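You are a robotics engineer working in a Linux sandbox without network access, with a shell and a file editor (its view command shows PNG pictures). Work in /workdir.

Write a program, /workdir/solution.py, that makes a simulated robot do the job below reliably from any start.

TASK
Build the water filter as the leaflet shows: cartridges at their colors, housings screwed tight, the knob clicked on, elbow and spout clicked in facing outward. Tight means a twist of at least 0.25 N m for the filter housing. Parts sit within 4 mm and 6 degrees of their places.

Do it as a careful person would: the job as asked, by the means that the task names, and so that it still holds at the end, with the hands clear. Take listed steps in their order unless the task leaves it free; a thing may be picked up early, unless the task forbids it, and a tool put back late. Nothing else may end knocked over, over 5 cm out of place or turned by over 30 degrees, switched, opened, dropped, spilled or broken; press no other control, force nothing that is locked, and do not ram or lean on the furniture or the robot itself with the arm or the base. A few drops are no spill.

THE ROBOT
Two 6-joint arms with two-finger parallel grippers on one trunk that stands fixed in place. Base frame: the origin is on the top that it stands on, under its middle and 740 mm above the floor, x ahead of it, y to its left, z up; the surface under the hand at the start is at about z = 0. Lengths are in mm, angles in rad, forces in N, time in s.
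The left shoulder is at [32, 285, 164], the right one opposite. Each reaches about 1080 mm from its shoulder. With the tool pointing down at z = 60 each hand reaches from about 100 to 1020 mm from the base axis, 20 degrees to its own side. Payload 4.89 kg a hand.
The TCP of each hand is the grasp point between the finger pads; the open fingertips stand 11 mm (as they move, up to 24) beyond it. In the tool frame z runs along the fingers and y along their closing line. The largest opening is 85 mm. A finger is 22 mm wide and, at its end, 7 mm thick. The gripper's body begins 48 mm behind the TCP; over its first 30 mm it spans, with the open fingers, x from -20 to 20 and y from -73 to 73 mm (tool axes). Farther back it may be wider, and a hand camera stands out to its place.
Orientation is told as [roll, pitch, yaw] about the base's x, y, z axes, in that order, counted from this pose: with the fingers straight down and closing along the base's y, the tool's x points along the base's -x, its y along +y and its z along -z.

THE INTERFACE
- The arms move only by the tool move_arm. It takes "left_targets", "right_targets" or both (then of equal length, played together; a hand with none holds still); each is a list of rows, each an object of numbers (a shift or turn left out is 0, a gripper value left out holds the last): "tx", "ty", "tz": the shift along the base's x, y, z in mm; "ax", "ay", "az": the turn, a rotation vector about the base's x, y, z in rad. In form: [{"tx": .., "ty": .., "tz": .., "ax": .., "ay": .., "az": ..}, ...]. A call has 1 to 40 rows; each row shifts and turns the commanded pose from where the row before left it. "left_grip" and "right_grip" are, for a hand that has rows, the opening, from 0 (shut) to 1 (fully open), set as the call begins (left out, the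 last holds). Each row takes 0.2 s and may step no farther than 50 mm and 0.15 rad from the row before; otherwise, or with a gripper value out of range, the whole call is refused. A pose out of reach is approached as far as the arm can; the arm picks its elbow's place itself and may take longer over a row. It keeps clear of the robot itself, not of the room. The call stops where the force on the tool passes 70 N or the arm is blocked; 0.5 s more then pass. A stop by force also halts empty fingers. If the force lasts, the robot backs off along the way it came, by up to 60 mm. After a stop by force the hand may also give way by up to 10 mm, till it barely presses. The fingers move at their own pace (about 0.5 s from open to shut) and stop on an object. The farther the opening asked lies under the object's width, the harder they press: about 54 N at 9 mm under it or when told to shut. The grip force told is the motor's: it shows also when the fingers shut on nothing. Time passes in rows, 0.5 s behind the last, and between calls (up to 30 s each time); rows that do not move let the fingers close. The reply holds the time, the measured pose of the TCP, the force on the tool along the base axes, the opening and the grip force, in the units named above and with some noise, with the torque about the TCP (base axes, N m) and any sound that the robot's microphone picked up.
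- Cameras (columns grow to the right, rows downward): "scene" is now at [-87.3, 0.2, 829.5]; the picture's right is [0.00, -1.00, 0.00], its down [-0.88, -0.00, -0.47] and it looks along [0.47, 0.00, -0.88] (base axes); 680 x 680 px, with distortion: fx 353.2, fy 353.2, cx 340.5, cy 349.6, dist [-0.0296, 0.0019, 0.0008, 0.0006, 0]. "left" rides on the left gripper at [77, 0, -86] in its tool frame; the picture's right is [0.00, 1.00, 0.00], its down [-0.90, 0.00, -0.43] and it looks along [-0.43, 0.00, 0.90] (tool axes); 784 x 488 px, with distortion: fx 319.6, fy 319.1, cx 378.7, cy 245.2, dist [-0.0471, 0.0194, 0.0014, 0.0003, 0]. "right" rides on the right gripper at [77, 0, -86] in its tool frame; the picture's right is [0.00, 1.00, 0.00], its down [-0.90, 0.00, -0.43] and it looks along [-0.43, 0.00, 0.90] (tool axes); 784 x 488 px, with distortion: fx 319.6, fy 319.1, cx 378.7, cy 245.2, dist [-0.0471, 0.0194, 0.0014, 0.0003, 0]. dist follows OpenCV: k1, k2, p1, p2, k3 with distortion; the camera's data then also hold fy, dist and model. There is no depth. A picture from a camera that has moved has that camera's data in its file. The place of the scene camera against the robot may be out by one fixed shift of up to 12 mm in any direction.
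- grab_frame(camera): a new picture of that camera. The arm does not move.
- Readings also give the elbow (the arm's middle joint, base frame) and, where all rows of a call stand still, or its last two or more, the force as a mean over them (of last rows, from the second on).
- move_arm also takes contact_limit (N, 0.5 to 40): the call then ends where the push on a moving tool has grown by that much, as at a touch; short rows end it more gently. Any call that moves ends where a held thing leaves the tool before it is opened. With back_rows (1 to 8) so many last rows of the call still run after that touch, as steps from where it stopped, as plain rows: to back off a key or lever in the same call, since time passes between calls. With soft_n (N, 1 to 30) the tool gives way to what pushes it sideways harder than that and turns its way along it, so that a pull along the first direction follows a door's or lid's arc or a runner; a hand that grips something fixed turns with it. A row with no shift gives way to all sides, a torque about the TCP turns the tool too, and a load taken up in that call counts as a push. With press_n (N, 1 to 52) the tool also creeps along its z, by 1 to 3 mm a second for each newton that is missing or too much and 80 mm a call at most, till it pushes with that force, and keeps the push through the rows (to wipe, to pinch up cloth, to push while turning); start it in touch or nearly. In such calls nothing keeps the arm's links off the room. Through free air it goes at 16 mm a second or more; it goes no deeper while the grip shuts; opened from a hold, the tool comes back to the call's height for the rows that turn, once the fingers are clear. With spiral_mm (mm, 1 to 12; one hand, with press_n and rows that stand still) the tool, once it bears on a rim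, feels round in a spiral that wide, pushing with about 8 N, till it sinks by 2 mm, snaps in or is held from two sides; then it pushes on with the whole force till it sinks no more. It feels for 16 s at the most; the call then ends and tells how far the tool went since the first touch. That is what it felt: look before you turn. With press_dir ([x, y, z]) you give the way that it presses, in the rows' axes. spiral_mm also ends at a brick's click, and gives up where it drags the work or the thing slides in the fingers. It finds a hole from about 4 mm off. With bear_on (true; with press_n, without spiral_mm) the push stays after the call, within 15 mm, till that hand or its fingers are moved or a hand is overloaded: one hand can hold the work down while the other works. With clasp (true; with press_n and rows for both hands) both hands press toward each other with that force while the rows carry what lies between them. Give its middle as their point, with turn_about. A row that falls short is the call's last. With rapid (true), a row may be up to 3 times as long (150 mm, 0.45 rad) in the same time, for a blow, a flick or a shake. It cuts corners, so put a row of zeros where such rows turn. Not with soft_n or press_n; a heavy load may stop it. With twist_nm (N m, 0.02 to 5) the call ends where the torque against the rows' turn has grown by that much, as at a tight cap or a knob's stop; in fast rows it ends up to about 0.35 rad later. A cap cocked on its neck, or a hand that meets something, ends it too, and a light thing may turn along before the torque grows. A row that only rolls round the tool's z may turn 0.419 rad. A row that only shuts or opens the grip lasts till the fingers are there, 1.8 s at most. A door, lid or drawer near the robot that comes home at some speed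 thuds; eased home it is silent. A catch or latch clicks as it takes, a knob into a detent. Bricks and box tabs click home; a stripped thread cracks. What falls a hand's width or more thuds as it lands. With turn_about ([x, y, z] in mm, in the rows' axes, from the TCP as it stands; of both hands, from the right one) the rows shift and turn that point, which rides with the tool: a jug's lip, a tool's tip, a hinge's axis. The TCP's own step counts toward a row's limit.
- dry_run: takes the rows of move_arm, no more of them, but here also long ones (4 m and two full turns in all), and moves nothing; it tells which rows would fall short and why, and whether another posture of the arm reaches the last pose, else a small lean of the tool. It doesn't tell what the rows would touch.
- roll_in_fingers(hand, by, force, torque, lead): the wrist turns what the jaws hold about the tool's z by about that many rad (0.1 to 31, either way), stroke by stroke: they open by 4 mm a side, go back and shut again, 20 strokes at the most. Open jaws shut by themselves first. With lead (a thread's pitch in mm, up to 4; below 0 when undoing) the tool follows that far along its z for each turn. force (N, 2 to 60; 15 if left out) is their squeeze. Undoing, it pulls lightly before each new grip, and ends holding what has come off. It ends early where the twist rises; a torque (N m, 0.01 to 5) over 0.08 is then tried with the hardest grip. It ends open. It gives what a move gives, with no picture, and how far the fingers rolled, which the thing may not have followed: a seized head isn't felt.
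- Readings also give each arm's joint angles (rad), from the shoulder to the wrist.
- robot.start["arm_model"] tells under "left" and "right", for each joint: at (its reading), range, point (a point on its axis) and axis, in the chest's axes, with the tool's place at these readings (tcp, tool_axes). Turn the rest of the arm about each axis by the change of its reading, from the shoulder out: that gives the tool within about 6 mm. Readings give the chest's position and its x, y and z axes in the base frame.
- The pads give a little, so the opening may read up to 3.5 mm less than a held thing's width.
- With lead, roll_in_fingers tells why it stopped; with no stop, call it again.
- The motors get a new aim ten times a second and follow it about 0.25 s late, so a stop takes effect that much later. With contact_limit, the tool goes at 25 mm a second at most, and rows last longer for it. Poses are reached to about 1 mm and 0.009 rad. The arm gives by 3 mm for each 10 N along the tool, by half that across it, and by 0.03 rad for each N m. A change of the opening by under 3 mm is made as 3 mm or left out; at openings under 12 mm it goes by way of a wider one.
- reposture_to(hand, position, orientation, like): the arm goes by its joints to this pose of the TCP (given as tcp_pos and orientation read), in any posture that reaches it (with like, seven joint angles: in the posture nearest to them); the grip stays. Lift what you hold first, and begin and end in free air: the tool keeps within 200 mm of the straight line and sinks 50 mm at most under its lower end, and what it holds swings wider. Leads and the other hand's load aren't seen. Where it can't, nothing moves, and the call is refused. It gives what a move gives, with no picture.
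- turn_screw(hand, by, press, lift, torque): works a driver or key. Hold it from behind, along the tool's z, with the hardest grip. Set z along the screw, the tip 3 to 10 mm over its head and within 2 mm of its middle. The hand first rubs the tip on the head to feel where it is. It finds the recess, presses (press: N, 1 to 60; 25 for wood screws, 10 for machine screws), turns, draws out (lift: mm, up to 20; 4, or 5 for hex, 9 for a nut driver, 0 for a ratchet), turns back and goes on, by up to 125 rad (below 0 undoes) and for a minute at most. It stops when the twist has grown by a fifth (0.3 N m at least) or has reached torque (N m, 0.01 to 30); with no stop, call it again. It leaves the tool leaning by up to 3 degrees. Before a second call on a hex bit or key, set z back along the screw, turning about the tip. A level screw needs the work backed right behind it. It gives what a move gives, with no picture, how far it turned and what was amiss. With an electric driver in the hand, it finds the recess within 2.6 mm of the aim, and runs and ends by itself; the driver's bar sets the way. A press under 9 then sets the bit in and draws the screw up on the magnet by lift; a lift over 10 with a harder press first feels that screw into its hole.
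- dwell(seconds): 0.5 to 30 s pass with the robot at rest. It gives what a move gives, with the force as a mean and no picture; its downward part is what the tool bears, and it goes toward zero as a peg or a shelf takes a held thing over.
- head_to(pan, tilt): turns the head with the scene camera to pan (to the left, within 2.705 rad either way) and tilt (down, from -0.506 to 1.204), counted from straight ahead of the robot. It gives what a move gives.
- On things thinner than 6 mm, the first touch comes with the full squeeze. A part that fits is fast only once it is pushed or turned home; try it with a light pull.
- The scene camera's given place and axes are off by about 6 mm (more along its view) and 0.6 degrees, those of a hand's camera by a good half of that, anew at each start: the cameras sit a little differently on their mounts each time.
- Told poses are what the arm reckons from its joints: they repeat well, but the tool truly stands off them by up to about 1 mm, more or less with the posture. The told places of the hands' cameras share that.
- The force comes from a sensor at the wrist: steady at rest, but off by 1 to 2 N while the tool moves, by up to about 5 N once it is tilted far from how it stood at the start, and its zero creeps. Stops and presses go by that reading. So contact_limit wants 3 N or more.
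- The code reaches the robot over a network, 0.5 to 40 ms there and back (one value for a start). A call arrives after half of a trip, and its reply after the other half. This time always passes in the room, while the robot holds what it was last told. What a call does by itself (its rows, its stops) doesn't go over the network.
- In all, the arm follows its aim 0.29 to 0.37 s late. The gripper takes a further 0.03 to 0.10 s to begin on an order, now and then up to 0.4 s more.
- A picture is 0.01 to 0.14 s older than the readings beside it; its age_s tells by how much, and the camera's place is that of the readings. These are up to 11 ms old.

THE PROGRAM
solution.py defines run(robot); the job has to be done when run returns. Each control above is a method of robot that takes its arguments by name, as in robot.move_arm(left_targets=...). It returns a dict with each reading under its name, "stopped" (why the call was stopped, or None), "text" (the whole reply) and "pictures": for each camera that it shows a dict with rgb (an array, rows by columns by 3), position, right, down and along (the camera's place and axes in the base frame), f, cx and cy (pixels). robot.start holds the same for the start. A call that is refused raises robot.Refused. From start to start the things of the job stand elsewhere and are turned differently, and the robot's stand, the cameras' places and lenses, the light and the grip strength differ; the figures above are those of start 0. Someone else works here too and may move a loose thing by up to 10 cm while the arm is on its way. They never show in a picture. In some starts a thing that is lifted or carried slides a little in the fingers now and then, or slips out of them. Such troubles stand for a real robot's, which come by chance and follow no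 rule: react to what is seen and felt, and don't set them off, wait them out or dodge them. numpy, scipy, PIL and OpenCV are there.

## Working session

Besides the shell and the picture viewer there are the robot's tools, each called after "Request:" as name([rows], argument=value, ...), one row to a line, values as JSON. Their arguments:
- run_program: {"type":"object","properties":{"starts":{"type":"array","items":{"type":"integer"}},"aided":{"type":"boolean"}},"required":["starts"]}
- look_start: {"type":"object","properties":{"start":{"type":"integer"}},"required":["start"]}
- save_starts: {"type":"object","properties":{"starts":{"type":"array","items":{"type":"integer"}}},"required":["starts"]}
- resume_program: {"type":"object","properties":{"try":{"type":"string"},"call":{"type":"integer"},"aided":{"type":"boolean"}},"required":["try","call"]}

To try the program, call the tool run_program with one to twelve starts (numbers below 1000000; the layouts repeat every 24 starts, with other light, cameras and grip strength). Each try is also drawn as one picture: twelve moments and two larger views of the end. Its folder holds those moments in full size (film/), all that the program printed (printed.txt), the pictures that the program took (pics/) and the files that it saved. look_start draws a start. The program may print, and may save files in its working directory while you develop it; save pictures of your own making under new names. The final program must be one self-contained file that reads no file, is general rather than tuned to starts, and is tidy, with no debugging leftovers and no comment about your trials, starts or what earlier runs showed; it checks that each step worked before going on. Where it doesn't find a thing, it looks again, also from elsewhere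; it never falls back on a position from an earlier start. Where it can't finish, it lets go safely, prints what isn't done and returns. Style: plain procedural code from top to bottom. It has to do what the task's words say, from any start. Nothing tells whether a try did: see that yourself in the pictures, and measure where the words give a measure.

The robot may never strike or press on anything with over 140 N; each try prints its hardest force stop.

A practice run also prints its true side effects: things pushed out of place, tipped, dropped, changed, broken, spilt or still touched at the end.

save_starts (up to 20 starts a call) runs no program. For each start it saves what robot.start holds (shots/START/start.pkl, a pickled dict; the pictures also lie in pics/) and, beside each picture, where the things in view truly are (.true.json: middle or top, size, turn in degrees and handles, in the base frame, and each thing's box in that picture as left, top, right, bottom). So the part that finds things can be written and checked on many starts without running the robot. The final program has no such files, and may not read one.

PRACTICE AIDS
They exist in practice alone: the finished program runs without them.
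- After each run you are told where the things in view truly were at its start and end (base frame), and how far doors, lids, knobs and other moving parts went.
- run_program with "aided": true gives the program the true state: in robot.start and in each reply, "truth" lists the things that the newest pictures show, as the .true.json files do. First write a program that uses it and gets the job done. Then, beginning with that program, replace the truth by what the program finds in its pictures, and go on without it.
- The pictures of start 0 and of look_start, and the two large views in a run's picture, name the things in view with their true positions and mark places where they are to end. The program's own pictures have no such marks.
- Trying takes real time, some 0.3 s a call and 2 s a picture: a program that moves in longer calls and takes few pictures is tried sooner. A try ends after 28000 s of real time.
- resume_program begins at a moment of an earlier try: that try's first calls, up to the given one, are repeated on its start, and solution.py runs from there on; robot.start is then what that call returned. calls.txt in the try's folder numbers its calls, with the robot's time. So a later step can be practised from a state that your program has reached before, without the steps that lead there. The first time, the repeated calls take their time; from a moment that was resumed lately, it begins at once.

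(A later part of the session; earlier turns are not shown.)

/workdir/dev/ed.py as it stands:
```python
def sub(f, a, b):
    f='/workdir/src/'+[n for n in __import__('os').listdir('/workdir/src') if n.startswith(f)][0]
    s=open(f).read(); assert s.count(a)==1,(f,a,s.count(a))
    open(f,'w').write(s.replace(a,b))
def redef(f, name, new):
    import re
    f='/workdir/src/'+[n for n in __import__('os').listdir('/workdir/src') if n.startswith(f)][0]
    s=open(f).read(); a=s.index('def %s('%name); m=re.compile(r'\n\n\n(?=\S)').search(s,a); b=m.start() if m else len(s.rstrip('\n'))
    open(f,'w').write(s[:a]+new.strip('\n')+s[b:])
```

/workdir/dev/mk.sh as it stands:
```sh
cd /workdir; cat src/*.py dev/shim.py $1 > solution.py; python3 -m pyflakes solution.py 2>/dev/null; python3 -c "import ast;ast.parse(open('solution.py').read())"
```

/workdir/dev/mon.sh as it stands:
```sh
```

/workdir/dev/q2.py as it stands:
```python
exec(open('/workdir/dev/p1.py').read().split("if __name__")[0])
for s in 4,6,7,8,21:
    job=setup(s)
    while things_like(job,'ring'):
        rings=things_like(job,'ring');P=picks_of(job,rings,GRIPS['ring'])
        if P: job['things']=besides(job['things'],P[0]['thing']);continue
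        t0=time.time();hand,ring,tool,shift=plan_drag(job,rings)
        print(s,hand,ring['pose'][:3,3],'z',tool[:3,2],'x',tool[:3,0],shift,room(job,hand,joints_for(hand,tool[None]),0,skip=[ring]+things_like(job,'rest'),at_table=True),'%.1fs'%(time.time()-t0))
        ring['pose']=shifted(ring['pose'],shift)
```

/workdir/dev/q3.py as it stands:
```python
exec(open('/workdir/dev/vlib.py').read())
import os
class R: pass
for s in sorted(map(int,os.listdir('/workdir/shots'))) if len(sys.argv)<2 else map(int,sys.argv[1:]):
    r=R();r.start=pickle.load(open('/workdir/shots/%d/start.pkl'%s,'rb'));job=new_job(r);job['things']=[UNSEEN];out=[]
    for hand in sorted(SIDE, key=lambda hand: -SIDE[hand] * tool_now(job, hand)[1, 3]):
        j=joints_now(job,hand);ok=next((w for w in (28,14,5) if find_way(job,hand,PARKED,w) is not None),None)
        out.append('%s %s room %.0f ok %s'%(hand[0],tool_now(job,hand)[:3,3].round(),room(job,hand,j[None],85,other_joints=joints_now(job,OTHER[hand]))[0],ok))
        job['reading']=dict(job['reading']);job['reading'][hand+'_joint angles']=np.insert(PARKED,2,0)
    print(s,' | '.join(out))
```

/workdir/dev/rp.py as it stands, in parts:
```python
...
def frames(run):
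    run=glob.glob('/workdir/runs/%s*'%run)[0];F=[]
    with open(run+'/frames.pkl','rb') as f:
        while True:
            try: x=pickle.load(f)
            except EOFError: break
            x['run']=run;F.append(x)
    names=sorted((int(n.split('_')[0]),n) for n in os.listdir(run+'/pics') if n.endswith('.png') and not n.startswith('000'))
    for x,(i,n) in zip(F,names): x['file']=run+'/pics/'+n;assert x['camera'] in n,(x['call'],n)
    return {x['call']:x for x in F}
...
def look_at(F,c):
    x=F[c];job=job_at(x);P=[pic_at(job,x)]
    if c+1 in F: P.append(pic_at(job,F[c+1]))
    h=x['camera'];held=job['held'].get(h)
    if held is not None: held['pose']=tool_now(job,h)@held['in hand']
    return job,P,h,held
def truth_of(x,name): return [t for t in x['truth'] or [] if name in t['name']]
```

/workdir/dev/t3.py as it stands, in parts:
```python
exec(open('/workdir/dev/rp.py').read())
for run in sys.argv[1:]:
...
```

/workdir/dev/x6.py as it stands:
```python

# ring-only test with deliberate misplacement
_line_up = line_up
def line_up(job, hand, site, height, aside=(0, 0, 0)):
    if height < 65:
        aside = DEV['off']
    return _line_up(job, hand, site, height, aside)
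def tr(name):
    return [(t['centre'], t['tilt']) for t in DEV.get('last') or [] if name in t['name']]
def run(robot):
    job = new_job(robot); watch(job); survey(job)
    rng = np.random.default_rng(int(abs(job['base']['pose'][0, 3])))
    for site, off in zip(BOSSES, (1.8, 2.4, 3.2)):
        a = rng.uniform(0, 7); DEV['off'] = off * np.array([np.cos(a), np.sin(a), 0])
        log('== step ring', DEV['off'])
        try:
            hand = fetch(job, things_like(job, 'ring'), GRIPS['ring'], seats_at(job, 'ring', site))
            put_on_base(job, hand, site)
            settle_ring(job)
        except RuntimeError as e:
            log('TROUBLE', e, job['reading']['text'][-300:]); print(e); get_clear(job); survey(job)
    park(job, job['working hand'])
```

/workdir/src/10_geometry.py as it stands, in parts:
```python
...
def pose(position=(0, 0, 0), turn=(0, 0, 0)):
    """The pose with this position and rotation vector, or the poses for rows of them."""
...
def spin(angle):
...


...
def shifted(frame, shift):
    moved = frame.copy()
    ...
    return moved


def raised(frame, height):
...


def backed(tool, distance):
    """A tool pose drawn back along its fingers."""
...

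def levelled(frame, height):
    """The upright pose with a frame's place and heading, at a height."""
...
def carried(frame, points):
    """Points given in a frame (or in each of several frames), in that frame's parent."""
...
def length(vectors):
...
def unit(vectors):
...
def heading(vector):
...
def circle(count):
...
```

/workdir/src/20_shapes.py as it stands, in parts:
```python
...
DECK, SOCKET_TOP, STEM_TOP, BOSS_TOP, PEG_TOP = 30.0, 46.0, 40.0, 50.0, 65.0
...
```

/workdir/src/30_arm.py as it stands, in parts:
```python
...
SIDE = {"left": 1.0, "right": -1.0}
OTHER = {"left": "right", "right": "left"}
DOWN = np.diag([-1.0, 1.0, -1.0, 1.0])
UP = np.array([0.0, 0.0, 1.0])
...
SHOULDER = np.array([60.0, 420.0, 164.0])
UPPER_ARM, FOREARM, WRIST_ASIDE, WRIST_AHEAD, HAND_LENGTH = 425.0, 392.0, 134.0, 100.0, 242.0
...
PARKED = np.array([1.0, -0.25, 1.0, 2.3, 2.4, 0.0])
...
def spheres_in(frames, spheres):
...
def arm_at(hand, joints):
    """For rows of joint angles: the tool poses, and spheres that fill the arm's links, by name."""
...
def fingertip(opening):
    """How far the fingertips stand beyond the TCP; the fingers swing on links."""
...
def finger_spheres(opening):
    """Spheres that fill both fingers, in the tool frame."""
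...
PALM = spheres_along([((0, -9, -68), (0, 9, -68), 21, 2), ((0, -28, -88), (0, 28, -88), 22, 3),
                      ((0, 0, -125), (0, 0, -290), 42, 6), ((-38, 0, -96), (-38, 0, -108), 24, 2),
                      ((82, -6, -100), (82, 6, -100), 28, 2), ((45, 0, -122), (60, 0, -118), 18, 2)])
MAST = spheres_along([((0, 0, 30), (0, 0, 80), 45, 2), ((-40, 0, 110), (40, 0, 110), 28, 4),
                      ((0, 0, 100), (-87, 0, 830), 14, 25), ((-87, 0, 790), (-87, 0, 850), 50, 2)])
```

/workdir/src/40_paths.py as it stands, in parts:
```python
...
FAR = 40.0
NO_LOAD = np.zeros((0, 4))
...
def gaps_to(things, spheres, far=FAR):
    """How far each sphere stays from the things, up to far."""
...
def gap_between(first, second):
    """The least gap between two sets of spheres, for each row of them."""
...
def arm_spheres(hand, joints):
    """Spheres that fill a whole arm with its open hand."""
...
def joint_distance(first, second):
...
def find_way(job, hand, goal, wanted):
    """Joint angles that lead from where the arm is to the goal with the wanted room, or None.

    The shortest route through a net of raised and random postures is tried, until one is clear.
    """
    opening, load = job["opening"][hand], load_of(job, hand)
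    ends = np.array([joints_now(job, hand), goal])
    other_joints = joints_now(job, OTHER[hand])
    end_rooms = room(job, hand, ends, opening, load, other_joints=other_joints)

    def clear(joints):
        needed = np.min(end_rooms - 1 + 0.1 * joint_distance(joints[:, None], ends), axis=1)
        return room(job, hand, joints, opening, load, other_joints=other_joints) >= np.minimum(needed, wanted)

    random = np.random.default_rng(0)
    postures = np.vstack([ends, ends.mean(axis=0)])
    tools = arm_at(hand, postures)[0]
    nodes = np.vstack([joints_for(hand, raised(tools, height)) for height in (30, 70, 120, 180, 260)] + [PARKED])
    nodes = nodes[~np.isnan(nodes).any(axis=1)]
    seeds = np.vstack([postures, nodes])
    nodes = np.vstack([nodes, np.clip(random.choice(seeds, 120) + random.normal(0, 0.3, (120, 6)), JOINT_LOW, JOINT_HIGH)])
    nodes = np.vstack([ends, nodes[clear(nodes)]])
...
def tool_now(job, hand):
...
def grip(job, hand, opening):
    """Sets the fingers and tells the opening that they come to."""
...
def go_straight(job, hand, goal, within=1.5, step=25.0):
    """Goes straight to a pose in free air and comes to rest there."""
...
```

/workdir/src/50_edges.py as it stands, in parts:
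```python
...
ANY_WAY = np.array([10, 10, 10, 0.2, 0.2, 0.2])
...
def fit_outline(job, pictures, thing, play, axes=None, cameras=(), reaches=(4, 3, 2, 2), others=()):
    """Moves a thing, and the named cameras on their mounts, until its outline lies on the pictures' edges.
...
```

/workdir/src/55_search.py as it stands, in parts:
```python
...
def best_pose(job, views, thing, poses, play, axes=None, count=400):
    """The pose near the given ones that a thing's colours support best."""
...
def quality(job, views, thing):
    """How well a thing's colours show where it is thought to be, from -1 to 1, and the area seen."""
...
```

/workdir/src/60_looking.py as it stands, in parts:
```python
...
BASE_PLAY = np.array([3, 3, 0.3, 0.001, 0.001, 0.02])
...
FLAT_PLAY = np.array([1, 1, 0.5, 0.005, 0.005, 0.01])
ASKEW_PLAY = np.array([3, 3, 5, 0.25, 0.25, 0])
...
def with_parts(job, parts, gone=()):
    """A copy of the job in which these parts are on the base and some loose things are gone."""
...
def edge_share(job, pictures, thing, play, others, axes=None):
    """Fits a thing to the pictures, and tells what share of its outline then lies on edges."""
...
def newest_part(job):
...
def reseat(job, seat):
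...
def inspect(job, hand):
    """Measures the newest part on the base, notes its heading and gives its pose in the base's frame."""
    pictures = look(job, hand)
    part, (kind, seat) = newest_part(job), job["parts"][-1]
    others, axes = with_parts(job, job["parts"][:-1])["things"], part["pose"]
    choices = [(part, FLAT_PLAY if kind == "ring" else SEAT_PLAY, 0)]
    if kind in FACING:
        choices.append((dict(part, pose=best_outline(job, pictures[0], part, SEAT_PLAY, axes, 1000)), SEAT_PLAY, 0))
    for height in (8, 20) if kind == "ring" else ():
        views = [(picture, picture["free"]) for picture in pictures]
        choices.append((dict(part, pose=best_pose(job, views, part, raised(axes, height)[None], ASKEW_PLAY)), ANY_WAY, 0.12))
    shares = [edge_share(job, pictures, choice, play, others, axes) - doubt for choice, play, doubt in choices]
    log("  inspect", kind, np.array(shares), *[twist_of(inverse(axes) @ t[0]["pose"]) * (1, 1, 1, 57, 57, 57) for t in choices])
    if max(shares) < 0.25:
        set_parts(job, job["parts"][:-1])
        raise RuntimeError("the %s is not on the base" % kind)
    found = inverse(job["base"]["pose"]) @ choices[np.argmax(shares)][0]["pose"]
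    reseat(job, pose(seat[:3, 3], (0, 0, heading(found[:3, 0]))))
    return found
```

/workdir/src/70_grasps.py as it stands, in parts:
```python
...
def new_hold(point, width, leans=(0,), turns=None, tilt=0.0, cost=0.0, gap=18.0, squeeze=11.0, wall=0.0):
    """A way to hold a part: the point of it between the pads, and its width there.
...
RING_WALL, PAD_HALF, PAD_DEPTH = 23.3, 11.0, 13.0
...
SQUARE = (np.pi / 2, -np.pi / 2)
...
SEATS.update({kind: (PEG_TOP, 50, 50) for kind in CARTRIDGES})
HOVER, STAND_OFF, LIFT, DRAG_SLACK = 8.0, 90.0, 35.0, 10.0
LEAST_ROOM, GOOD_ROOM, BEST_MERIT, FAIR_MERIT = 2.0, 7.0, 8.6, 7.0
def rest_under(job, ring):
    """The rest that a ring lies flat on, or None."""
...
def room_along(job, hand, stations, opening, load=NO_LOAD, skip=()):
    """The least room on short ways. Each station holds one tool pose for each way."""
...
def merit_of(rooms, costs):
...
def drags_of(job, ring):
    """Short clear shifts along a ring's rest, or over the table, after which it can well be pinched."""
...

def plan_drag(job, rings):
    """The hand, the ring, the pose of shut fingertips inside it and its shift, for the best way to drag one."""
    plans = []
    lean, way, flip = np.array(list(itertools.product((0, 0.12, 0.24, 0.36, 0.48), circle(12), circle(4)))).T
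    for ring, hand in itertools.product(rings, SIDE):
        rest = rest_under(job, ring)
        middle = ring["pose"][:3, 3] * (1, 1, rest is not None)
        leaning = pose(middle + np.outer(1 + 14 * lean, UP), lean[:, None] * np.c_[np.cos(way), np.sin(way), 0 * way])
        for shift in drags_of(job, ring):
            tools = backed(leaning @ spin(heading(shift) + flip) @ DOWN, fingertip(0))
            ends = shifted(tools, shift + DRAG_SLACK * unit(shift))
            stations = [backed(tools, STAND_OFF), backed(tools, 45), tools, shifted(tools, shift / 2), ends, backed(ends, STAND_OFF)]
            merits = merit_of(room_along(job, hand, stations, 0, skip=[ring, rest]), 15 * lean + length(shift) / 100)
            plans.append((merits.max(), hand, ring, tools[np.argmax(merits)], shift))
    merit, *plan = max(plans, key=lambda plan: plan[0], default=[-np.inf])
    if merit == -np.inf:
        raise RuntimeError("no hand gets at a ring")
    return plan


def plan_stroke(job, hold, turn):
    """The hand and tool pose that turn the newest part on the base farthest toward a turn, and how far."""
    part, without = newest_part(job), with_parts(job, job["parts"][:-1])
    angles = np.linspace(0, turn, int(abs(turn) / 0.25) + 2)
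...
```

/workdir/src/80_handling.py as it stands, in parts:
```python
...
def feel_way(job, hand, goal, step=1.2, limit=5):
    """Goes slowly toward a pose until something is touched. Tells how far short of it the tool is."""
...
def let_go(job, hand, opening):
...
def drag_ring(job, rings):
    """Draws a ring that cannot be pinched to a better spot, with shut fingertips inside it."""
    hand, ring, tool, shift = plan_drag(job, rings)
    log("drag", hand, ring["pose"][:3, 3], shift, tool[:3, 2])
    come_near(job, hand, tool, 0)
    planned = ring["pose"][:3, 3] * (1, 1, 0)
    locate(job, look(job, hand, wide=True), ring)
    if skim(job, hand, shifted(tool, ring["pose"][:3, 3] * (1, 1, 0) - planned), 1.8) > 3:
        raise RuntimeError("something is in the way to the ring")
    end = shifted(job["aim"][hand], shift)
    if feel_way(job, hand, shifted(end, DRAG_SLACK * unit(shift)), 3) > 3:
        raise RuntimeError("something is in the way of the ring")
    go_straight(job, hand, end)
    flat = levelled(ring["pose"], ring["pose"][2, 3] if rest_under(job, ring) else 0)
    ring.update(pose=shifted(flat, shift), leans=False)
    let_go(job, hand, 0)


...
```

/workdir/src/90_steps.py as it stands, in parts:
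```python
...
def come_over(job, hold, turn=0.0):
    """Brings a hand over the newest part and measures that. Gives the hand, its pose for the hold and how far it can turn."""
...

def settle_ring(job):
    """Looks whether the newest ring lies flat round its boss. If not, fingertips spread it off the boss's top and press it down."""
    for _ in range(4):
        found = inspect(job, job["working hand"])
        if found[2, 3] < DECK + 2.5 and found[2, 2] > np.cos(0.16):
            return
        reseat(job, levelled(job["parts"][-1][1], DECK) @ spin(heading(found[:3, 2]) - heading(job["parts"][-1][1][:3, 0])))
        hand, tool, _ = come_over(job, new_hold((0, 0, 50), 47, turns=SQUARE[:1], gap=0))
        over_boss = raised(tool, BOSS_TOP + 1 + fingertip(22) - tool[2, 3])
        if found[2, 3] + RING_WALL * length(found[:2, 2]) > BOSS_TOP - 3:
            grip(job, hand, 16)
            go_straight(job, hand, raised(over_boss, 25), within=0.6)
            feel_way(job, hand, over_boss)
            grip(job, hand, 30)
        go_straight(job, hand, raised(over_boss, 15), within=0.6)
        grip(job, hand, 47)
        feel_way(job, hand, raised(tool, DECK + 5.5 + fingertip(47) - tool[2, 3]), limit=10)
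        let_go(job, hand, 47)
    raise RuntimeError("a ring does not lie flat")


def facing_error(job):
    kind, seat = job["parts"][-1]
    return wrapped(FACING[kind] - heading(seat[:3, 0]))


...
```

```bash
cd /workdir && python3 - <<'E'
exec(open('/workdir/dev/ed.py').read())
redef('40','room','''
def rooms_round(job, hand, joints, opening, load=NO_LOAD, skip=(), at_table=False, other_joints=PARKED):
    """For rows of joint angles: the room left at the shoulder, to the robot itself, and round the hand and the arm.

    The things in skip do not count, and with at_table the fingers and the load may come down to the table.
    Gaps that cannot be large (under the shoulder, to the robot itself) count fourfold.
    """
    rooms = np.full((len(joints), 6), -np.inf)
    reached = np.flatnonzero(~np.isnan(joints).any(axis=1))
    things = [thing for thing in job["things"] if not any(thing is other for other in skip)]
    other_arm = arm_spheres(OTHER[hand], other_joints)
    for rows in np.array_split(reached, len(reached) // 300 + 1) if len(reached) else []:
        tools, links = arm_at(hand, joints[rows])
        fingers = spheres_in(tools, np.vstack([finger_spheres(opening), load]))
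        palm = spheres_in(tools, PALM)
        arm = np.concatenate([links["upper"][:, 1:], links["forearm"], links["wrist"]], axis=1)
        end = np.concatenate([links["wrist"], palm, fingers[:, ::5]], axis=1)
        own = np.minimum.reduce([gap_between(end, np.concatenate([links["mount"], links["upper"]], axis=1)),
                                 gap_between(np.concatenate([arm, palm], axis=1), MAST),
                                 gap_between(np.concatenate([links["forearm"], end], axis=1), other_arm)])
        over_shoulder = length(links["wrist"][:, -1, :2] - (SHOULDER * (1, SIDE[hand], 1))[:2]) - WRIST_ASIDE
        gaps = [4 * (gaps_to(things, links["shoulder"]).min(axis=1) - 3), 4 * (own - job["self margin"]),
                over_shoulder - 10]
        for spheres, slack, low in (fingers, 0, at_table), (palm, 3, False), (arm, 8, False):
            over_table = spheres[..., 2] - spheres[..., 3]
            over_table[low & (over_table > -2.5)] = FAR
            gaps.append(np.minimum(gaps_to(things + job["walls"], spheres), over_table).min(axis=1) - slack)
        rooms[rows] = np.transpose(gaps)
    return rooms


def room(*arguments, **options):
    """The least of the rooms round an arm."""
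    return np.maximum(rooms_round(*arguments, **options).min(axis=1), -FAR)
''')
sub('40','''    end_rooms = room(job, hand, ends, opening, load, other_joints=other_joints)

    def clear(joints):
        needed = np.min(end_rooms - 1 + 0.1 * joint_distance(joints[:, None], ends), axis=1)
        return room(job, hand, joints, opening, load, other_joints=other_joints) >= np.minimum(needed, wanted)
''','''    end_rooms = rooms_round(job, hand, ends, opening, load, other_joints=other_joints)

    def clear(joints):
        # Where the ends are tight, the room has to grow away from them; the shoulder's may stay as it is.
        growth = joint_distance(joints[:, None], ends)[..., None] * (0, 0.1, 0.1, 0.1, 0.1, 0.1)
        needed = np.minimum(np.min(end_rooms - 1 + growth, axis=1), wanted)
        return np.all(rooms_round(job, hand, joints, opening, load, other_joints=other_joints) >= needed, axis=1)
''')
redef('70','plan_drag','''
def plan_drag(job, rings):
    """The hand, the ring, the pose of shut fingertips inside it and its shift, for the best way to drag one.

    A corner of the fingertips leads, and it is their lowest point, so that they do not ride up on the ring.
    """
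    lean, way, side, flip = np.array(list(itertools.product(np.arange(5) * 0.12, np.arange(5) * np.pi / 8, (-1, 1), circle(2)))).T
    leaning = spin(0.6 * side) @ pose(turn=lean[:, None] * np.c_[np.sin(side * way), np.cos(side * way), 0 * way])
    plans = []
    for ring, hand in itertools.product(rings, SIDE):
        rest = rest_under(job, ring)
        middles = pose(ring["pose"][:3, 3] * (1, 1, rest is not None) + np.outer(1 + 13 * lean, UP))
        for shift in drags_of(job, ring):
            tools = backed(middles @ spin(heading(shift)) @ leaning @ spin(flip) @ DOWN, fingertip(0))
            ends = shifted(tools, shift + DRAG_SLACK * unit(shift))
            stations = [backed(tools, STAND_OFF), backed(tools, 45), tools, shifted(tools, shift / 2), ends, backed(ends, STAND_OFF)]
            merits = merit_of(room_along(job, hand, stations, 0, skip=[ring, rest]), 15 * lean + length(shift) / 100)
            plans.append((merits.max(), hand, ring, tools[np.argmax(merits)], shift))
    merit, *plan = max(plans, key=lambda plan: plan[0], default=[-np.inf])
    if merit == -np.inf:
        raise RuntimeError("no hand gets at a ring")
    return plan
''')
sub('70','35.0, 10.0','35.0, 9.0')
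sub('80','- planned), 1.8)','- planned), 1.4)')
E
cat >> dev/q2.py <<'E'
        c=carried(tool,[(x,y,fingertip(0)) for x in(-11,11) for y in(-7.5,7.5)]);print('    corners along',(c-c.mean(0))@unit(shift),'z',c[:,2])
E
python3 dev/q2.py; python3 dev/q3.py | awk '{print $0}' | grep -vE "ok 28 \|.*ok 28"
cat > dev/t4.py <<'E'
exec(open('/workdir/dev/rp.py').read())
def one(run):
  F=frames(run);res=[]
  for c,x in F.items():
    h=x['camera'];parts=x['job']['parts']
    if h=='scene' or not parts or parts[-1][0]!='ring' or x['job']['held'][h] is not None or c+1 in F: continue
    job,P,h,held=look_at(F,c);P=P[:1];b=job['base'];b['pose']=levelled(b['pose'],0)
    part=newest_part(job)
    if length((tool_now(job,h)-part['pose'])[:2,3])>35: continue
    T=[t for t in truth_of(x,'ring') if length(t['centre'][:2]-part['pose'][:2,3])<20]
    fit_outline(job,P,b,BASE_PLAY,reaches=(6,4,2,2))
    part=newest_part(job);axes=part['pose'];others=with_parts(job,job['parts'][:-1])['things'];out=[]
    views=[(p,p['free']) for p in P]
    C=[(dict(part),FLAT_PLAY),(dict(part),ANY_WAY)]+[(dict(part,pose=best_pose(job,views,part,raised(axes,hh)[None],ASKEW_PLAY)),ANY_WAY) for hh in (8,20)]
    for u,play in C:
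        s=edge_share(job,P,u,play,others,axes);out+=['%.2f t%2.0f c%.2f'%(s,np.degrees(np.arccos(u['pose'][2,2])),quality(job,views,u)[0])]
    res.append((T[0]['tilt'] if T else -1,run,c,' | '.join(out)))
  return res
import multiprocessing as mp
with mp.Pool(2) as pool:
    for r in sorted(sum(pool.map(one,sys.argv[1:]),[])): print(*r)
E
python3 dev/t4.py 041_start{4,6,7,8,45} 039_start{0,2,4,7} | awk '$1>0 || NR%2==0' | cut -c1-130
```

```text
4 left [ 197.43 -421.03   11.98] z [-0.12 -0.2  -0.97] x [ 0.61 -0.79  0.09] [-3.54 74.92  0.  ] [32.] 0.2s
    corners along [ 13.05   4.91  -4.91 -13.05] z [13.45 16.75 15.46 18.75]
6 left [ 281.68 -460.84   12.  ] z [-0.07 -0.1  -0.99] x [-0.59 -0.8   0.12] [ 1.87 44.96  0.  ] [32.] 0.2s
    corners along [  4.78  13.25 -13.25  -4.78] z [13.25 13.25 15.88 15.88]
7 left [ 256.38 -518.72   11.99] z [-0.07 -0.23 -0.97] x [-0.64 -0.74  0.22] [ 8.   74.57  0.  ] [32.] 0.1s
    corners along [  4.64  12.95 -12.95  -4.64] z [14.38 13.02 19.21 17.85]
8 left [ 192.18 -368.99   12.  ] z [ 0.03 -0.12 -0.99] x [ 0.86 -0.5   0.08] [-25.93  54.11   0.  ] [32.] 0.2s
    corners along [ 13.22   4.83  -4.83 -13.22] z [13.   14.27 14.86 16.13]
8 left [ 228.75 -444.91   12.  ] z [-0.12 -0.21 -0.97] x [ 0.87 -0.5   0.  ] [-64.83 135.26   0.  ] [32.] 0.3s
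    corners along [ 13.19   4.97  -4.97 -13.19] z [14.34 17.9  14.34 17.9 ]
21 left [ 235.54 -479.78   11.99] z [-0.14 -0.19 -0.97] x [-0.58 -0.78  0.24] [ 3.17 74.93  0.  ] [32.] 0.2s
    corners along [  4.58  13.05 -13.05  -4.58] z [13.5  13.5  18.73 18.73]
0 039_start0 245 0.79 t 0 c0.51 | 0.81 t 4 c0.48 | 0.80 t 4 c0.58 | 0.81 t 4 c0.57
0 039_start0 257 0.86 t 0 c0.54 | 0.86 t 5 c0.53 | 0.87 t 5 c0.58 | 0.83 t 4 c0.63
0 039_start2 154 0.81 t 0 c0.53 | 0.83 t 6 c0.52 | 0.82 t 5 c0.57 | 0.80 t 5 c0.54
0 039_start2 166 0.91 t 0 c0.48 | 0.93 t 4 c0.47 | 0.91 t 3 c0.45 | 0.91 t 3 c0.52
0 039_start2 230 0.84 t 0 c0.47 | 0.88 t 3 c0.47 | 0.84 t 3 c0.50 | 0.84 t 3 c0.50
0 039_start2 240 0.89 t 0 c0.50 | 0.91 t 4 c0.47 | 0.91 t 3 c0.48 | 0.90 t 3 c0.50
0 039_start4 130 0.90 t 0 c0.49 | 0.88 t 5 c0.49 | 0.88 t 4 c0.53 | 0.88 t 4 c0.51
0 039_start4 163 0.84 t 0 c0.45 | 0.83 t 4 c0.44 | 0.81 t 3 c0.47 | 0.82 t 3 c0.48
0 039_start7 133 0.82 t 0 c0.62 | 0.85 t 4 c0.62 | 0.88 t26 c0.64 | 0.87 t 4 c0.71
0 039_start7 145 0.86 t 0 c0.64 | 0.86 t 4 c0.64 | 0.88 t 4 c0.62 | 0.86 t 4 c0.59
0 039_start7 157 0.89 t 0 c0.45 | 0.89 t 4 c0.45 | 0.90 t 4 c0.49 | 0.92 t 4 c0.49
0 039_start7 196 0.92 t 0 c0.49 | 0.91 t 4 c0.46 | 0.91 t 4 c0.46 | 0.91 t 3 c0.47
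0 041_start4 108 0.82 t 0 c0.47 | 0.81 t 4 c0.44 | 0.83 t 4 c0.48 | 0.83 t 5 c0.50
0 041_start45 108 0.82 t 0 c0.47 | 0.81 t 4 c0.44 | 0.83 t 4 c0.48 | 0.83 t 5 c0.50
0 041_start6 62 0.82 t 0 c0.61 | 0.87 t 4 c0.59 | 0.87 t 4 c0.58 | 0.89 t 4 c0.69
0 041_start6 194 0.80 t 0 c0.47 | 0.90 t 5 c0.46 | 0.89 t 5 c0.49 | 0.84 t 4 c0.52
0 041_start7 104 0.85 t 0 c0.47 | 0.86 t 3 c0.49 | 0.83 t 2 c0.47 | 0.83 t 2 c0.51
15 041_start7 95 0.54 t 0 c0.81 | 0.63 t14 c0.91 | 0.74 t16 c0.90 | 0.74 t15 c0.89
15 041_start7 98 0.56 t 0 c0.79 | 0.77 t15 c0.90 | 0.76 t15 c0.91 | 0.79 t15 c0.87
16 041_start8 65 0.34 t 0 c0.83 | 0.77 t15 c0.80 | 0.77 t16 c0.80 | 0.77 t16 c0.79
16 041_start8 68 0.56 t 0 c0.86 | 0.83 t15 c0.85 | 0.83 t15 c0.83 | 0.82 t15 c0.83
18 041_start4 205 0.35 t 0 c0.66 | 0.72 t17 c0.77 | 0.71 t17 c0.79 | 0.72 t17 c0.80
18 041_start4 209 0.59 t 0 c0.68 | 0.80 t17 c0.88 | 0.79 t17 c0.86 | 0.79 t17 c0.86
18 041_start4 232 0.57 t 0 c0.60 | 0.58 t 9 c0.66 | 0.76 t28 c0.89 | 0.76 t28 c0.88
18 041_start4 235 0.33 t 0 c0.45 | 0.74 t16 c0.75 | 0.75 t17 c0.77 | 0.74 t18 c0.77
18 041_start45 205 0.35 t 0 c0.66 | 0.72 t17 c0.77 | 0.71 t17 c0.79 | 0.72 t17 c0.80
18 041_start45 209 0.59 t 0 c0.68 | 0.80 t17 c0.88 | 0.79 t17 c0.86 | 0.79 t17 c0.86
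18 041_start45 232 0.57 t 0 c0.60 | 0.58 t 9 c0.66 | 0.76 t28 c0.89 | 0.76 t28 c0.88
18 041_start45 235 0.33 t 0 c0.45 | 0.74 t16 c0.75 | 0.75 t17 c0.77 | 0.74 t18 c0.77
18 041_start6 170 0.70 t 0 c0.63 | 0.64 t 8 c0.51 | 0.83 t17 c0.85 | 0.83 t17 c0.84
18 041_start6 173 0.42 t 0 c0.80 | 0.83 t16 c0.83 | 0.84 t17 c0.82 | 0.86 t17 c0.83
19 041_start4 93 0.46 t 0 c0.42 | 0.55 t 5 c0.56 | 0.73 t20 c0.88 | 0.73 t20 c0.88
19 041_start4 96 0.47 t 0 c0.68 | 0.74 t12 c0.69 | 0.76 t19 c0.89 | 0.77 t19 c0.89
19 041_start45 93 0.46 t 0 c0.42 | 0.55 t 5 c0.56 | 0.73 t20 c0.88 | 0.73 t20 c0.88
19 041_start45 96 0.47 t 0 c0.68 | 0.74 t12 c0.69 | 0.76 t19 c0.89 | 0.77 t19 c0.89
19 041_start6 182 0.29 t 0 c0.15 | 0.47 t 9 c0.40 | 0.77 t18 c0.70 | 0.77 t18 c0.69
19 041_start6 185 0.49 t 0 c0.83 | 0.83 t17 c0.83 | 0.84 t17 c0.82 | 0.84 t18 c0.81
20 041_start4 79 0.45 t 0 c0.49 | 0.55 t 7 c0.57 | 0.70 t21 c0.89 | 0.72 t21 c0.90
20 041_start4 82 0.48 t 0 c0.59 | 0.62 t 6 c0.68 | 0.74 t21 c0.90 | 0.74 t21 c0.90
20 041_start45 79 0.45 t 0 c0.49 | 0.55 t 7 c0.57 | 0.70 t21 c0.89 | 0.72 t21 c0.90
20 041_start45 82 0.48 t 0 c0.59 | 0.62 t 6 c0.68 | 0.74 t21 c0.90 | 0.74 t21 c0.90
20 041_start8 154 0.42 t 0 c0.41 | 0.46 t 7 c0.35 | 0.76 t20 c0.85 | 0.77 t20 c0.86
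20 041_start8 157 0.47 t 0 c0.75 | 0.59 t13 c0.61 | 0.85 t19 c0.90 | 0.87 t19 c0.90
21 041_start8 168 0.32 t 0 c0.48 | 0.45 t 0 c0.52 | 0.72 t20 c0.87 | 0.73 t20 c0.87
21 041_start8 171 0.45 t 0 c0.76 | 0.83 t20 c0.91 | 0.82 t20 c0.91 | 0.82 t20 c0.91
21 041_start8 181 0.53 t 0 c0.68 | 0.48 t11 c0.62 | 0.73 t20 c0.90 | 0.73 t20 c0.91
21 041_start8 184 0.50 t 0 c0.81 | 0.59 t15 c0.63 | 0.77 t20 c0.91 | 0.76 t20 c0.91
22 041_start4 65 0.50 t 0 c0.74 | 0.47 t 4 c0.67 | 0.78 t22 c0.90 | 0.78 t22 c0.90
22 041_start4 68 0.59 t 0 c0.52 | 0.67 t 6 c0.57 | 0.75 t22 c0.91 | 0.75 t22 c0.90
22 041_start4 216 0.61 t 0 c0.48 | 0.56 t 3 c0.53 | 0.75 t21 c0.90 | 0.75 t21 c0.90
22 041_start4 220 0.49 t 0 c0.78 | 0.84 t20 c0.83 | 0.85 t21 c0.82 | 0.86 t21 c0.81
22 041_start45 65 0.50 t 0 c0.74 | 0.47 t 4 c0.67 | 0.78 t22 c0.90 | 0.78 t22 c0.90
22 041_start45 68 0.59 t 0 c0.52 | 0.67 t 6 c0.57 | 0.75 t22 c0.91 | 0.75 t22 c0.90
22 041_start45 216 0.61 t 0 c0.48 | 0.56 t 3 c0.53 | 0.75 t21 c0.90 | 0.75 t21 c0.90
22 041_start45 220 0.49 t 0 c0.78 | 0.84 t20 c0.83 | 0.85 t21 c0.82 | 0.86 t21 c0.81
23 041_start6 93 0.42 t 0 c0.39 | 0.49 t 5 c0.36 | 0.72 t23 c0.90 | 0.73 t23 c0.90
23 041_start6 96 0.40 t 0 c0.54 | 0.62 t12 c0.72 | 0.77 t23 c0.89 | 0.77 t23 c0.89
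25 041_start8 139 0.46 t 0 c0.59 | 0.55 t12 c0.62 | 0.66 t19 c0.87 | 0.65 t18 c0.88
25 041_start8 142 0.49 t 0 c0.46 | 0.47 t 3 c0.46 | 0.74 t25 c0.87 | 0.75 t25 c0.88
26 041_start6 155 0.40 t 0 c0.54 | 0.58 t18 c0.51 | 0.78 t25 c0.79 | 0.78 t25 c0.77
26 041_start6 159 0.39 t 0 c0.22 | 0.40 t 8 c0.26 | 0.75 t25 c0.85 | 0.75 t25 c0.84
28 041_start4 190 0.39 t 0 c0.62 | 0.65 t16 c0.51 | 0.81 t26 c0.80 | 0.81 t26 c0.81
28 041_start4 193 0.45 t 0 c0.21 | 0.46 t 9 c0.20 | 0.76 t28 c0.82 | 0.76 t28 c0.84
28 041_start45 190 0.39 t 0 c0.62 | 0.65 t16 c0.51 | 0.81 t26 c0.80 | 0.81 t26 c0.81
28 041_start45 193 0.45 t 0 c0.21 | 0.46 t 9 c0.20 | 0.76 t28 c0.82 | 0.76 t28 c0.84
```

```bash
cd /workdir && python3 - <<'E'
exec(open('/workdir/dev/ed.py').read())
sub('60','ANY_WAY, 0.12))','ANY_WAY, 0.08))')
redef('90','settle_ring','''
def settle_ring(job):
    """Looks whether the newest ring lies flat round its boss. If not, fingertips spread it off the boss's top and press it down."""
    for presses in itertools.count():
        found = inspect(job, job["working hand"])
        if found[2, 3] < DECK + 7 and found[2, 2] > np.cos(0.17):
            return
        if presses == 6:
            raise RuntimeError("a ring does not lie flat")
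        # The part's x is taken toward its low side, and the fingers close along that.
        reseat(job, pose(job["parts"][-1][1][:3, 3], (0, 0, heading(found[:3, 2]))))
        low_side = (job["base"]["pose"] @ job["parts"][-1][1])[:3, 0]
        hand, tool, _ = come_over(job, new_hold((0, 0, 50), 44, turns=SQUARE[:1], gap=0))
        over_boss = raised(tool, BOSS_TOP + 1 + fingertip(22) - tool[2, 3])
        if found[2, 3] + RING_WALL * length(found[:2, 2]) > BOSS_TOP - 2:
            grip(job, hand, 16)
            go_straight(job, hand, raised(over_boss, 25), within=0.6)
            feel_way(job, hand, over_boss)
            grip(job, hand, 31)
        beside_boss = shifted(over_boss, 0.7 * low_side)
        go_straight(job, hand, raised(beside_boss, 15), within=0.4)
        grip(job, hand, 44)
        feel_way(job, hand, raised(beside_boss, DECK + 6 + fingertip(44) - beside_boss[2, 3]), limit=10)
        let_go(job, hand, 44)
''')
E
sed -i "s#run=glob.glob('/workdir/runs/%s\*'%run)\[0\]#run=sorted(glob.glob('/workdir/runs/%s*'%run))[0]#" dev/rp.py; sh dev/mk.sh dev/x6.py
```

```text
(no output)
```

Request:
run_program(starts=[4,7,8,21,102], aided=true)

```text
start 4: the program ran to its end; ended at 365 s after 173 calls; force stops 0; side effects: none; picture: runs/043_start4/film.png
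truly, at the start (base frame, mm): water filter base middle [318.0, -22.0, 33.0], turned 46.0 degrees; seal ring middle [190.0, -253.0, 15.0], turned -87.0 degrees; white filter cartridge middle [150.0, 189.0, 45.0], turned -122.0 degrees; seal ring middle [194.0, -337.0, 15.0], turned -87.0 degrees; black filter cartridge middle [207.0, 352.0, 45.0], turned 124.0 degrees; green filter cartridge middle [185.0, 259.0, 45.0], turned 57.0 degrees; filter housing middle [418.0, 239.0, 28.0], turned 116.0 degrees; filter housing middle [387.0, 423.0, 28.0], turned 45.0 degrees; filter housing middle [562.0, 332.0, 28.0], turned 36.0 degrees; inlet elbow middle [342.0, -250.0, 9.0], turned 54.0 degrees; flow knob middle [310.0, -345.0, 11.0], turned -13.0 degrees; filter spout middle [585.0, -439.0, 10.0], turned 87.0 degrees; water filter leaflet middle [635.0, -31.0, 133.0], turned -92.0 degrees; spout holder middle [447.0, -345.0, 11.0], turned -90.0 degrees
truly, at the end (base frame, mm): water filter base middle [316.0, -20.0, 33.0], turned 47.0 degrees; seal ring middle [246.0, -93.0, 33.0], turned 141.0 degrees; white filter cartridge middle [150.0, 189.0, 45.0], turned -122.0 degrees; seal ring middle [309.0, -27.0, 33.0], turned 1.0 degrees; black filter cartridge middle [207.0, 352.0, 45.0], turned 124.0 degrees; seal ring middle [371.0, 38.0, 33.0], turned 10.0 degrees; green filter cartridge middle [185.0, 259.0, 45.0], turned 57.0 degrees; filter housing middle [418.0, 239.0, 28.0], turned 116.0 degrees; filter housing middle [387.0, 423.0, 28.0], turned 45.0 degrees; filter housing middle [562.0, 332.0, 28.0], turned 36.0 degrees; inlet elbow middle [342.0, -250.0, 9.0], turned 54.0 degrees; flow knob middle [310.0, -345.0, 11.0], turned -13.0 degrees; filter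 spout middle [585.0, -439.0, 10.0], turned 87.0 degrees

start 7: the program ran to its end; ended at 429 s after 233 calls; force stops 0; side effects: none; picture: runs/043_start7/film.png
truly, at the start (base frame, mm): water filter base middle [313.0, -71.0, 33.0], turned 4.0 degrees; seal ring middle [275.0, -350.0, 15.0], turned -96.0 degrees; white filter cartridge middle [177.0, 60.0, 45.0], turned -118.0 degrees; black filter cartridge middle [119.0, 194.0, 45.0], turned -172.0 degrees; green filter cartridge middle [237.0, 213.0, 45.0], turned 14.0 degrees; filter housing middle [320.0, 113.0, 28.0], turned 34.0 degrees; filter housing middle [357.0, 242.0, 28.0], turned -133.0 degrees; filter housing middle [452.0, 95.0, 28.0], turned -70.0 degrees; inlet elbow middle [551.0, -365.0, 9.0], turned 62.0 degrees; flow knob middle [453.0, -268.0, 11.0], turned -66.0 degrees; filter spout middle [603.0, -487.0, 10.0], turned -26.0 degrees; water filter leaflet middle [634.0, -91.0, 133.0], turned -89.0 degrees; spout holder middle [447.0, -445.0, 11.0], turned -90.0 degrees
truly, at the end (base frame, mm): water filter base middle [314.0, -71.0, 33.0], turned 4.0 degrees; seal ring middle [214.0, -78.0, 33.0], turned -131.0 degrees; white filter cartridge middle [177.0, 60.0, 45.0], turned -118.0 degrees; seal ring middle [304.0, -73.0, 33.0], turned 164.0 degrees; black filter cartridge middle [119.0, 194.0, 45.0], turned -172.0 degrees; seal ring middle [393.0, -64.0, 33.0], turned -21.0 degrees; green filter cartridge middle [237.0, 213.0, 45.0], turned 14.0 degrees; filter housing middle [320.0, 113.0, 28.0], turned 34.0 degrees; filter housing middle [357.0, 242.0, 28.0], turned -133.0 degrees; filter housing middle [452.0, 95.0, 28.0], turned -70.0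 degrees; inlet elbow middle [551.0, -365.0, 9.0], turned 62.0 degrees; flow knob middle [453.0, -268.0, 11.0], turned -66.0 degrees; filter spout middle [603.0, -487.0, 10.0], turned -26.0 degrees

start 8: the program ran to its end; ended at 520 s after 281 calls; force stops 0; side effects: none; picture: runs/043_start8/film.png
truly, at the start (base frame, mm): water filter base middle [276.0, -30.0, 33.0], turned -141.0 degrees; white filter cartridge middle [215.0, 268.0, 45.0], turned -78.0 degrees; black filter cartridge middle [200.0, 422.0, 45.0], turned 157.0 degrees; green filter cartridge middle [315.0, 337.0, 45.0], turned 85.0 degrees; filter housing middle [434.0, 244.0, 28.0], turned -130.0 degrees; filter housing middle [479.0, 379.0, 28.0], turned 122.0 degrees; filter housing middle [548.0, 264.0, 28.0], turned -64.0 degrees; inlet elbow middle [454.0, -238.0, 9.0], turned -15.0 degrees; flow knob middle [332.0, -258.0, 11.0], turned -162.0 degrees; filter spout middle [582.0, -399.0, 10.0], turned -58.0 degrees; water filter leaflet middle [621.0, -23.0, 133.0], turned -91.0 degrees; spout holder middle [447.0, -345.0, 11.0], turned -90.0 degrees
truly, at the end (base frame, mm): water filter base middle [275.0, -31.0, 33.0], turned -141.0 degrees; seal ring middle [353.0, 33.0, 33.0], turned 24.0 degrees; white filter cartridge middle [215.0, 268.0, 45.0], turned -78.0 degrees; seal ring middle [284.0, -24.0, 33.0], turned -95.0 degrees; black filter cartridge middle [200.0, 422.0, 45.0], turned 157.0 degrees; seal ring middle [213.0, -81.0, 33.0], turned 56.0 degrees; green filter cartridge middle [315.0, 337.0, 45.0], turned 85.0 degrees; filter housing middle [434.0, 244.0, 28.0], turned -130.0 degrees; filter housing middle [479.0, 379.0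, 28.0], turned 122.0 degrees; filter housing middle [548.0, 264.0, 28.0], turned -64.0 degrees; inlet elbow middle [454.0, -238.0, 9.0], turned -15.0 degrees; flow knob middle [332.0, -258.0, 11.0], turned -162.0 degrees; filter spout middle [582.0, -399.0, 10.0], turned -58.0 degrees

start 21: the program ran to its end; ended at 452 s after 234 calls; force stops 0; side effects: none; picture: runs/043_start21/film.png
truly, at the start (base frame, mm): water filter base middle [287.0, -140.0, 33.0], turned -13.0 degrees; seal ring middle [244.0, -311.0, 15.0], turned -92.0 degrees; white filter cartridge middle [212.0, 85.0, 45.0], turned -28.0 degrees; seal ring middle [241.0, -395.0, 15.0], turned -92.0 degrees; black filter cartridge middle [254.0, 398.0, 45.0], turned 167.0 degrees; seal ring middle [238.0, -479.0, 15.0], turned -92.0 degrees; green filter cartridge middle [120.0, 179.0, 45.0], turned -76.0 degrees; filter housing middle [369.0, 64.0, 28.0], turned -92.0 degrees; filter housing middle [274.0, 249.0, 28.0], turned 82.0 degrees; filter housing middle [412.0, 212.0, 28.0], turned 20.0 degrees; inlet elbow middle [428.0, -294.0, 9.0], turned 72.0 degrees; flow knob middle [306.0, -276.0, 11.0], turned 88.0 degrees; filter spout middle [444.0, -447.0, 10.0], turned -16.0 degrees; water filter leaflet middle [643.0, -104.0, 133.0], turned -88.0 degrees; spout holder middle [483.0, -433.0, 11.0], turned -71.0 degrees; seal rest middle [241.0, -395.0, 6.0], turned -92.0 degrees
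truly, at the end (base frame, mm): water filter base middle [287.0, -140.0, 33.0], turned -13.0 degrees; seal ring middle [190.0, -117.0, 33.0], turned 44.0 degrees; white filter cartridge middle [212.0, 85.0, 45.0], turned -28.0 degrees; seal ring middle [277.0, -137.0, 33.0], turned -17.0 degrees; black filter cartridge middle [254.0, 398.0, 45.0], turned 167.0 degrees; seal ring middle [365.0, -158.0, 33.0], turned 82.0 degrees; green filter cartridge middle [120.0, 179.0, 45.0], turned -76.0 degrees; filter housing middle [369.0, 64.0, 28.0], turned -92.0 degrees; filter housing middle [274.0, 249.0, 28.0], turned 82.0 degrees; filter housing middle [412.0, 212.0, 28.0], turned 20.0 degrees; inlet elbow middle [428.0, -294.0, 9.0], turned 72.0 degrees; flow knob middle [306.0, -276.0, 11.0], turned 88.0 degrees; filter spout middle [444.0, -447.0, 10.0], turned -16.0 degrees

start 102: the program ran to its end; ended at 469 s after 245 calls; force stops 0; side effects: none; picture: runs/043_start102/film.png
truly, at the start (base frame, mm): water filter base middle [253.0, -201.0, 33.0], turned -14.0 degrees; seal ring middle [285.0, -377.0, 15.0], turned -92.0 degrees; white filter cartridge middle [212.0, 80.0, 45.0], turned -36.0 degrees; seal ring middle [281.0, -461.0, 15.0], turned -92.0 degrees; black filter cartridge middle [137.0, 150.0, 45.0], turned -10.0 degrees; seal ring middle [278.0, -545.0, 15.0], turned -92.0 degrees; green filter cartridge middle [264.0, 217.0, 45.0], turned -151.0 degrees; filter housing middle [335.0, 36.0, 28.0], turned 43.0 degrees; filter housing middle [372.0, 158.0, 28.0], turned -173.0 degrees; filter housing middle [521.0, 144.0, 28.0], turned -18.0 degrees; inlet elbow middle [642.0, -412.0, 9.0], turned 114.0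 degrees; flow knob middle [358.0, -414.0, 11.0], turned -63.0 degrees; filter spout middle [444.0, -587.0, 10.0], turned -132.0 degrees; water filter leaflet middle [587.0, -130.0, 133.0], turned -90.0 degrees; seal rest middle [281.0, -461.0, 6.0], turned -92.0 degrees
truly, at the end (base frame, mm): water filter base middle [253.0, -202.0, 33.0], turned -16.0 degrees; seal ring middle [243.0, -199.0, 33.0], turned 91.0 degrees; white filter cartridge middle [212.0, 80.0, 45.0], turned -36.0 degrees; seal ring middle [329.0, -225.0, 33.0], turned -78.0 degrees; black filter cartridge middle [137.0, 150.0, 45.0], turned -10.0 degrees; seal ring middle [157.0, -175.0, 33.0], turned -168.0 degrees; green filter cartridge middle [264.0, 217.0, 45.0], turned -151.0 degrees; filter housing middle [335.0, 36.0, 28.0], turned 43.0 degrees; filter housing middle [372.0, 158.0, 28.0], turned -173.0 degrees; filter housing middle [521.0, 144.0, 28.0], turned -18.0 degrees; inlet elbow middle [642.0, -412.0, 9.0], turned 114.0 degrees; flow knob middle [358.0, -414.0, 11.0], turned -63.0 degrees; filter spout middle [444.0, -587.0, 10.0], turned -132.0 degrees
```

```bash
cd /workdir; for s in 4 7 8 21 102; do echo "--- $s: $(grep -E "== step|inspect|TROUBLE|drag" runs/043_start$s/log.txt | awk '{printf "%s ", $2}')"; sed -n '/drag/,+8p' runs/043_start$s/log.txt | grep -E "feel" | cut -c1-100; done; cat dev/mon.sh; tail -40 view/mon.txt | awk 'NR%3==0'; ls runs | tail -8
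```

```text
--- 4: == inspect inspect inspect == inspect inspect inspect == drag inspect inspect inspect 
 122   feel [ 1.99 -0.05  2.02] [0.8, -0.3, 1.7] stopped in row 32 (left hand): the force
 124   feel [ 0.93  0.17 -0.1 ] [0.4, -0.8, 0.6] 
--- 7: == inspect inspect inspect inspect inspect inspect inspect inspect inspect inspect inspect == inspect == drag inspect inspect inspect 
 176   feel [0.74 0.31 2.91] [0.3, -0.9, 1.2] stopped in row 30 (left hand): the force
 181   feel [ 0.33  0.01 -0.3 ] [0.5, -1.2, 1.0] 
--- 8: == inspect inspect inspect inspect inspect == drag inspect inspect inspect inspect inspect inspect inspect inspect inspect == drag inspect inspect inspect inspect inspect inspect 
 102   feel [-0.31  1.52  2.85] [0.2, -0.2, 0.8] stopped in row 31 (left hand): the force
 107   feel [-0.11  0.86  0.2 ] [0.3, -0.3, -0.2] 
 203   feel [ 1.84 -0.14  0.81] [-0.1, 0.3, 2.7] 
 209   feel [-0.   0.2 -0.8] [0.0, -0.1, -0.5] 
--- 21: == inspect inspect inspect inspect inspect == inspect inspect inspect inspect inspect == drag inspect inspect inspect inspect inspect 
 162   feel [-0.38  0.23  2.71] [-0.3, -1.0, 1.0] stopped in row 31 (left hand): the force
 167   feel [-0.48 -0.54 -0.3 ] [-0.3, -0.8, -0.5] 
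--- 102: == inspect inspect inspect inspect inspect == inspect inspect inspect == drag inspect inspect inspect inspect inspect inspect inspect inspect inspect 
 145   feel [1.39 0.93 3.25] [0.4, 0.0, 0.5] stopped in row 29 (left hand): the force
 150   feel [0.21 0.74 0.8 ] [0.0, -0.3, -0.4] 
20:10:11 334 0.07 0.40 0.39 2/125 7048
20:13:11 299 0.01 0.22 0.32 2/126 7127
20:16:11 336 0.01 0.14 0.26 2/125 7171
20:19:11 341 0.07 0.11 0.23 2/126 7367
20:22:11 2139 1.97 0.61 0.38 7/153 7498
20:25:11 1002 1.96 1.76 0.91 2/153 7518
20:28:11 893 0.75 1.26 0.87 2/148 7545
20:31:11 344 0.32 0.84 0.77 2/129 7592
20:34:12 353 0.22 0.50 0.65 2/127 7881
20:37:12 350 0.81 0.55 0.63 2/127 8098
20:40:12 1686 4.43 1.95 1.13 7/150 8184
20:43:12 979 0.90 1.67 1.19 1/152 8204
20:46:12 780 0.86 1.31 1.13 2/148 8232
041_start6
041_start7
041_start8
043_start102
043_start21
043_start4
043_start7
043_start8
```

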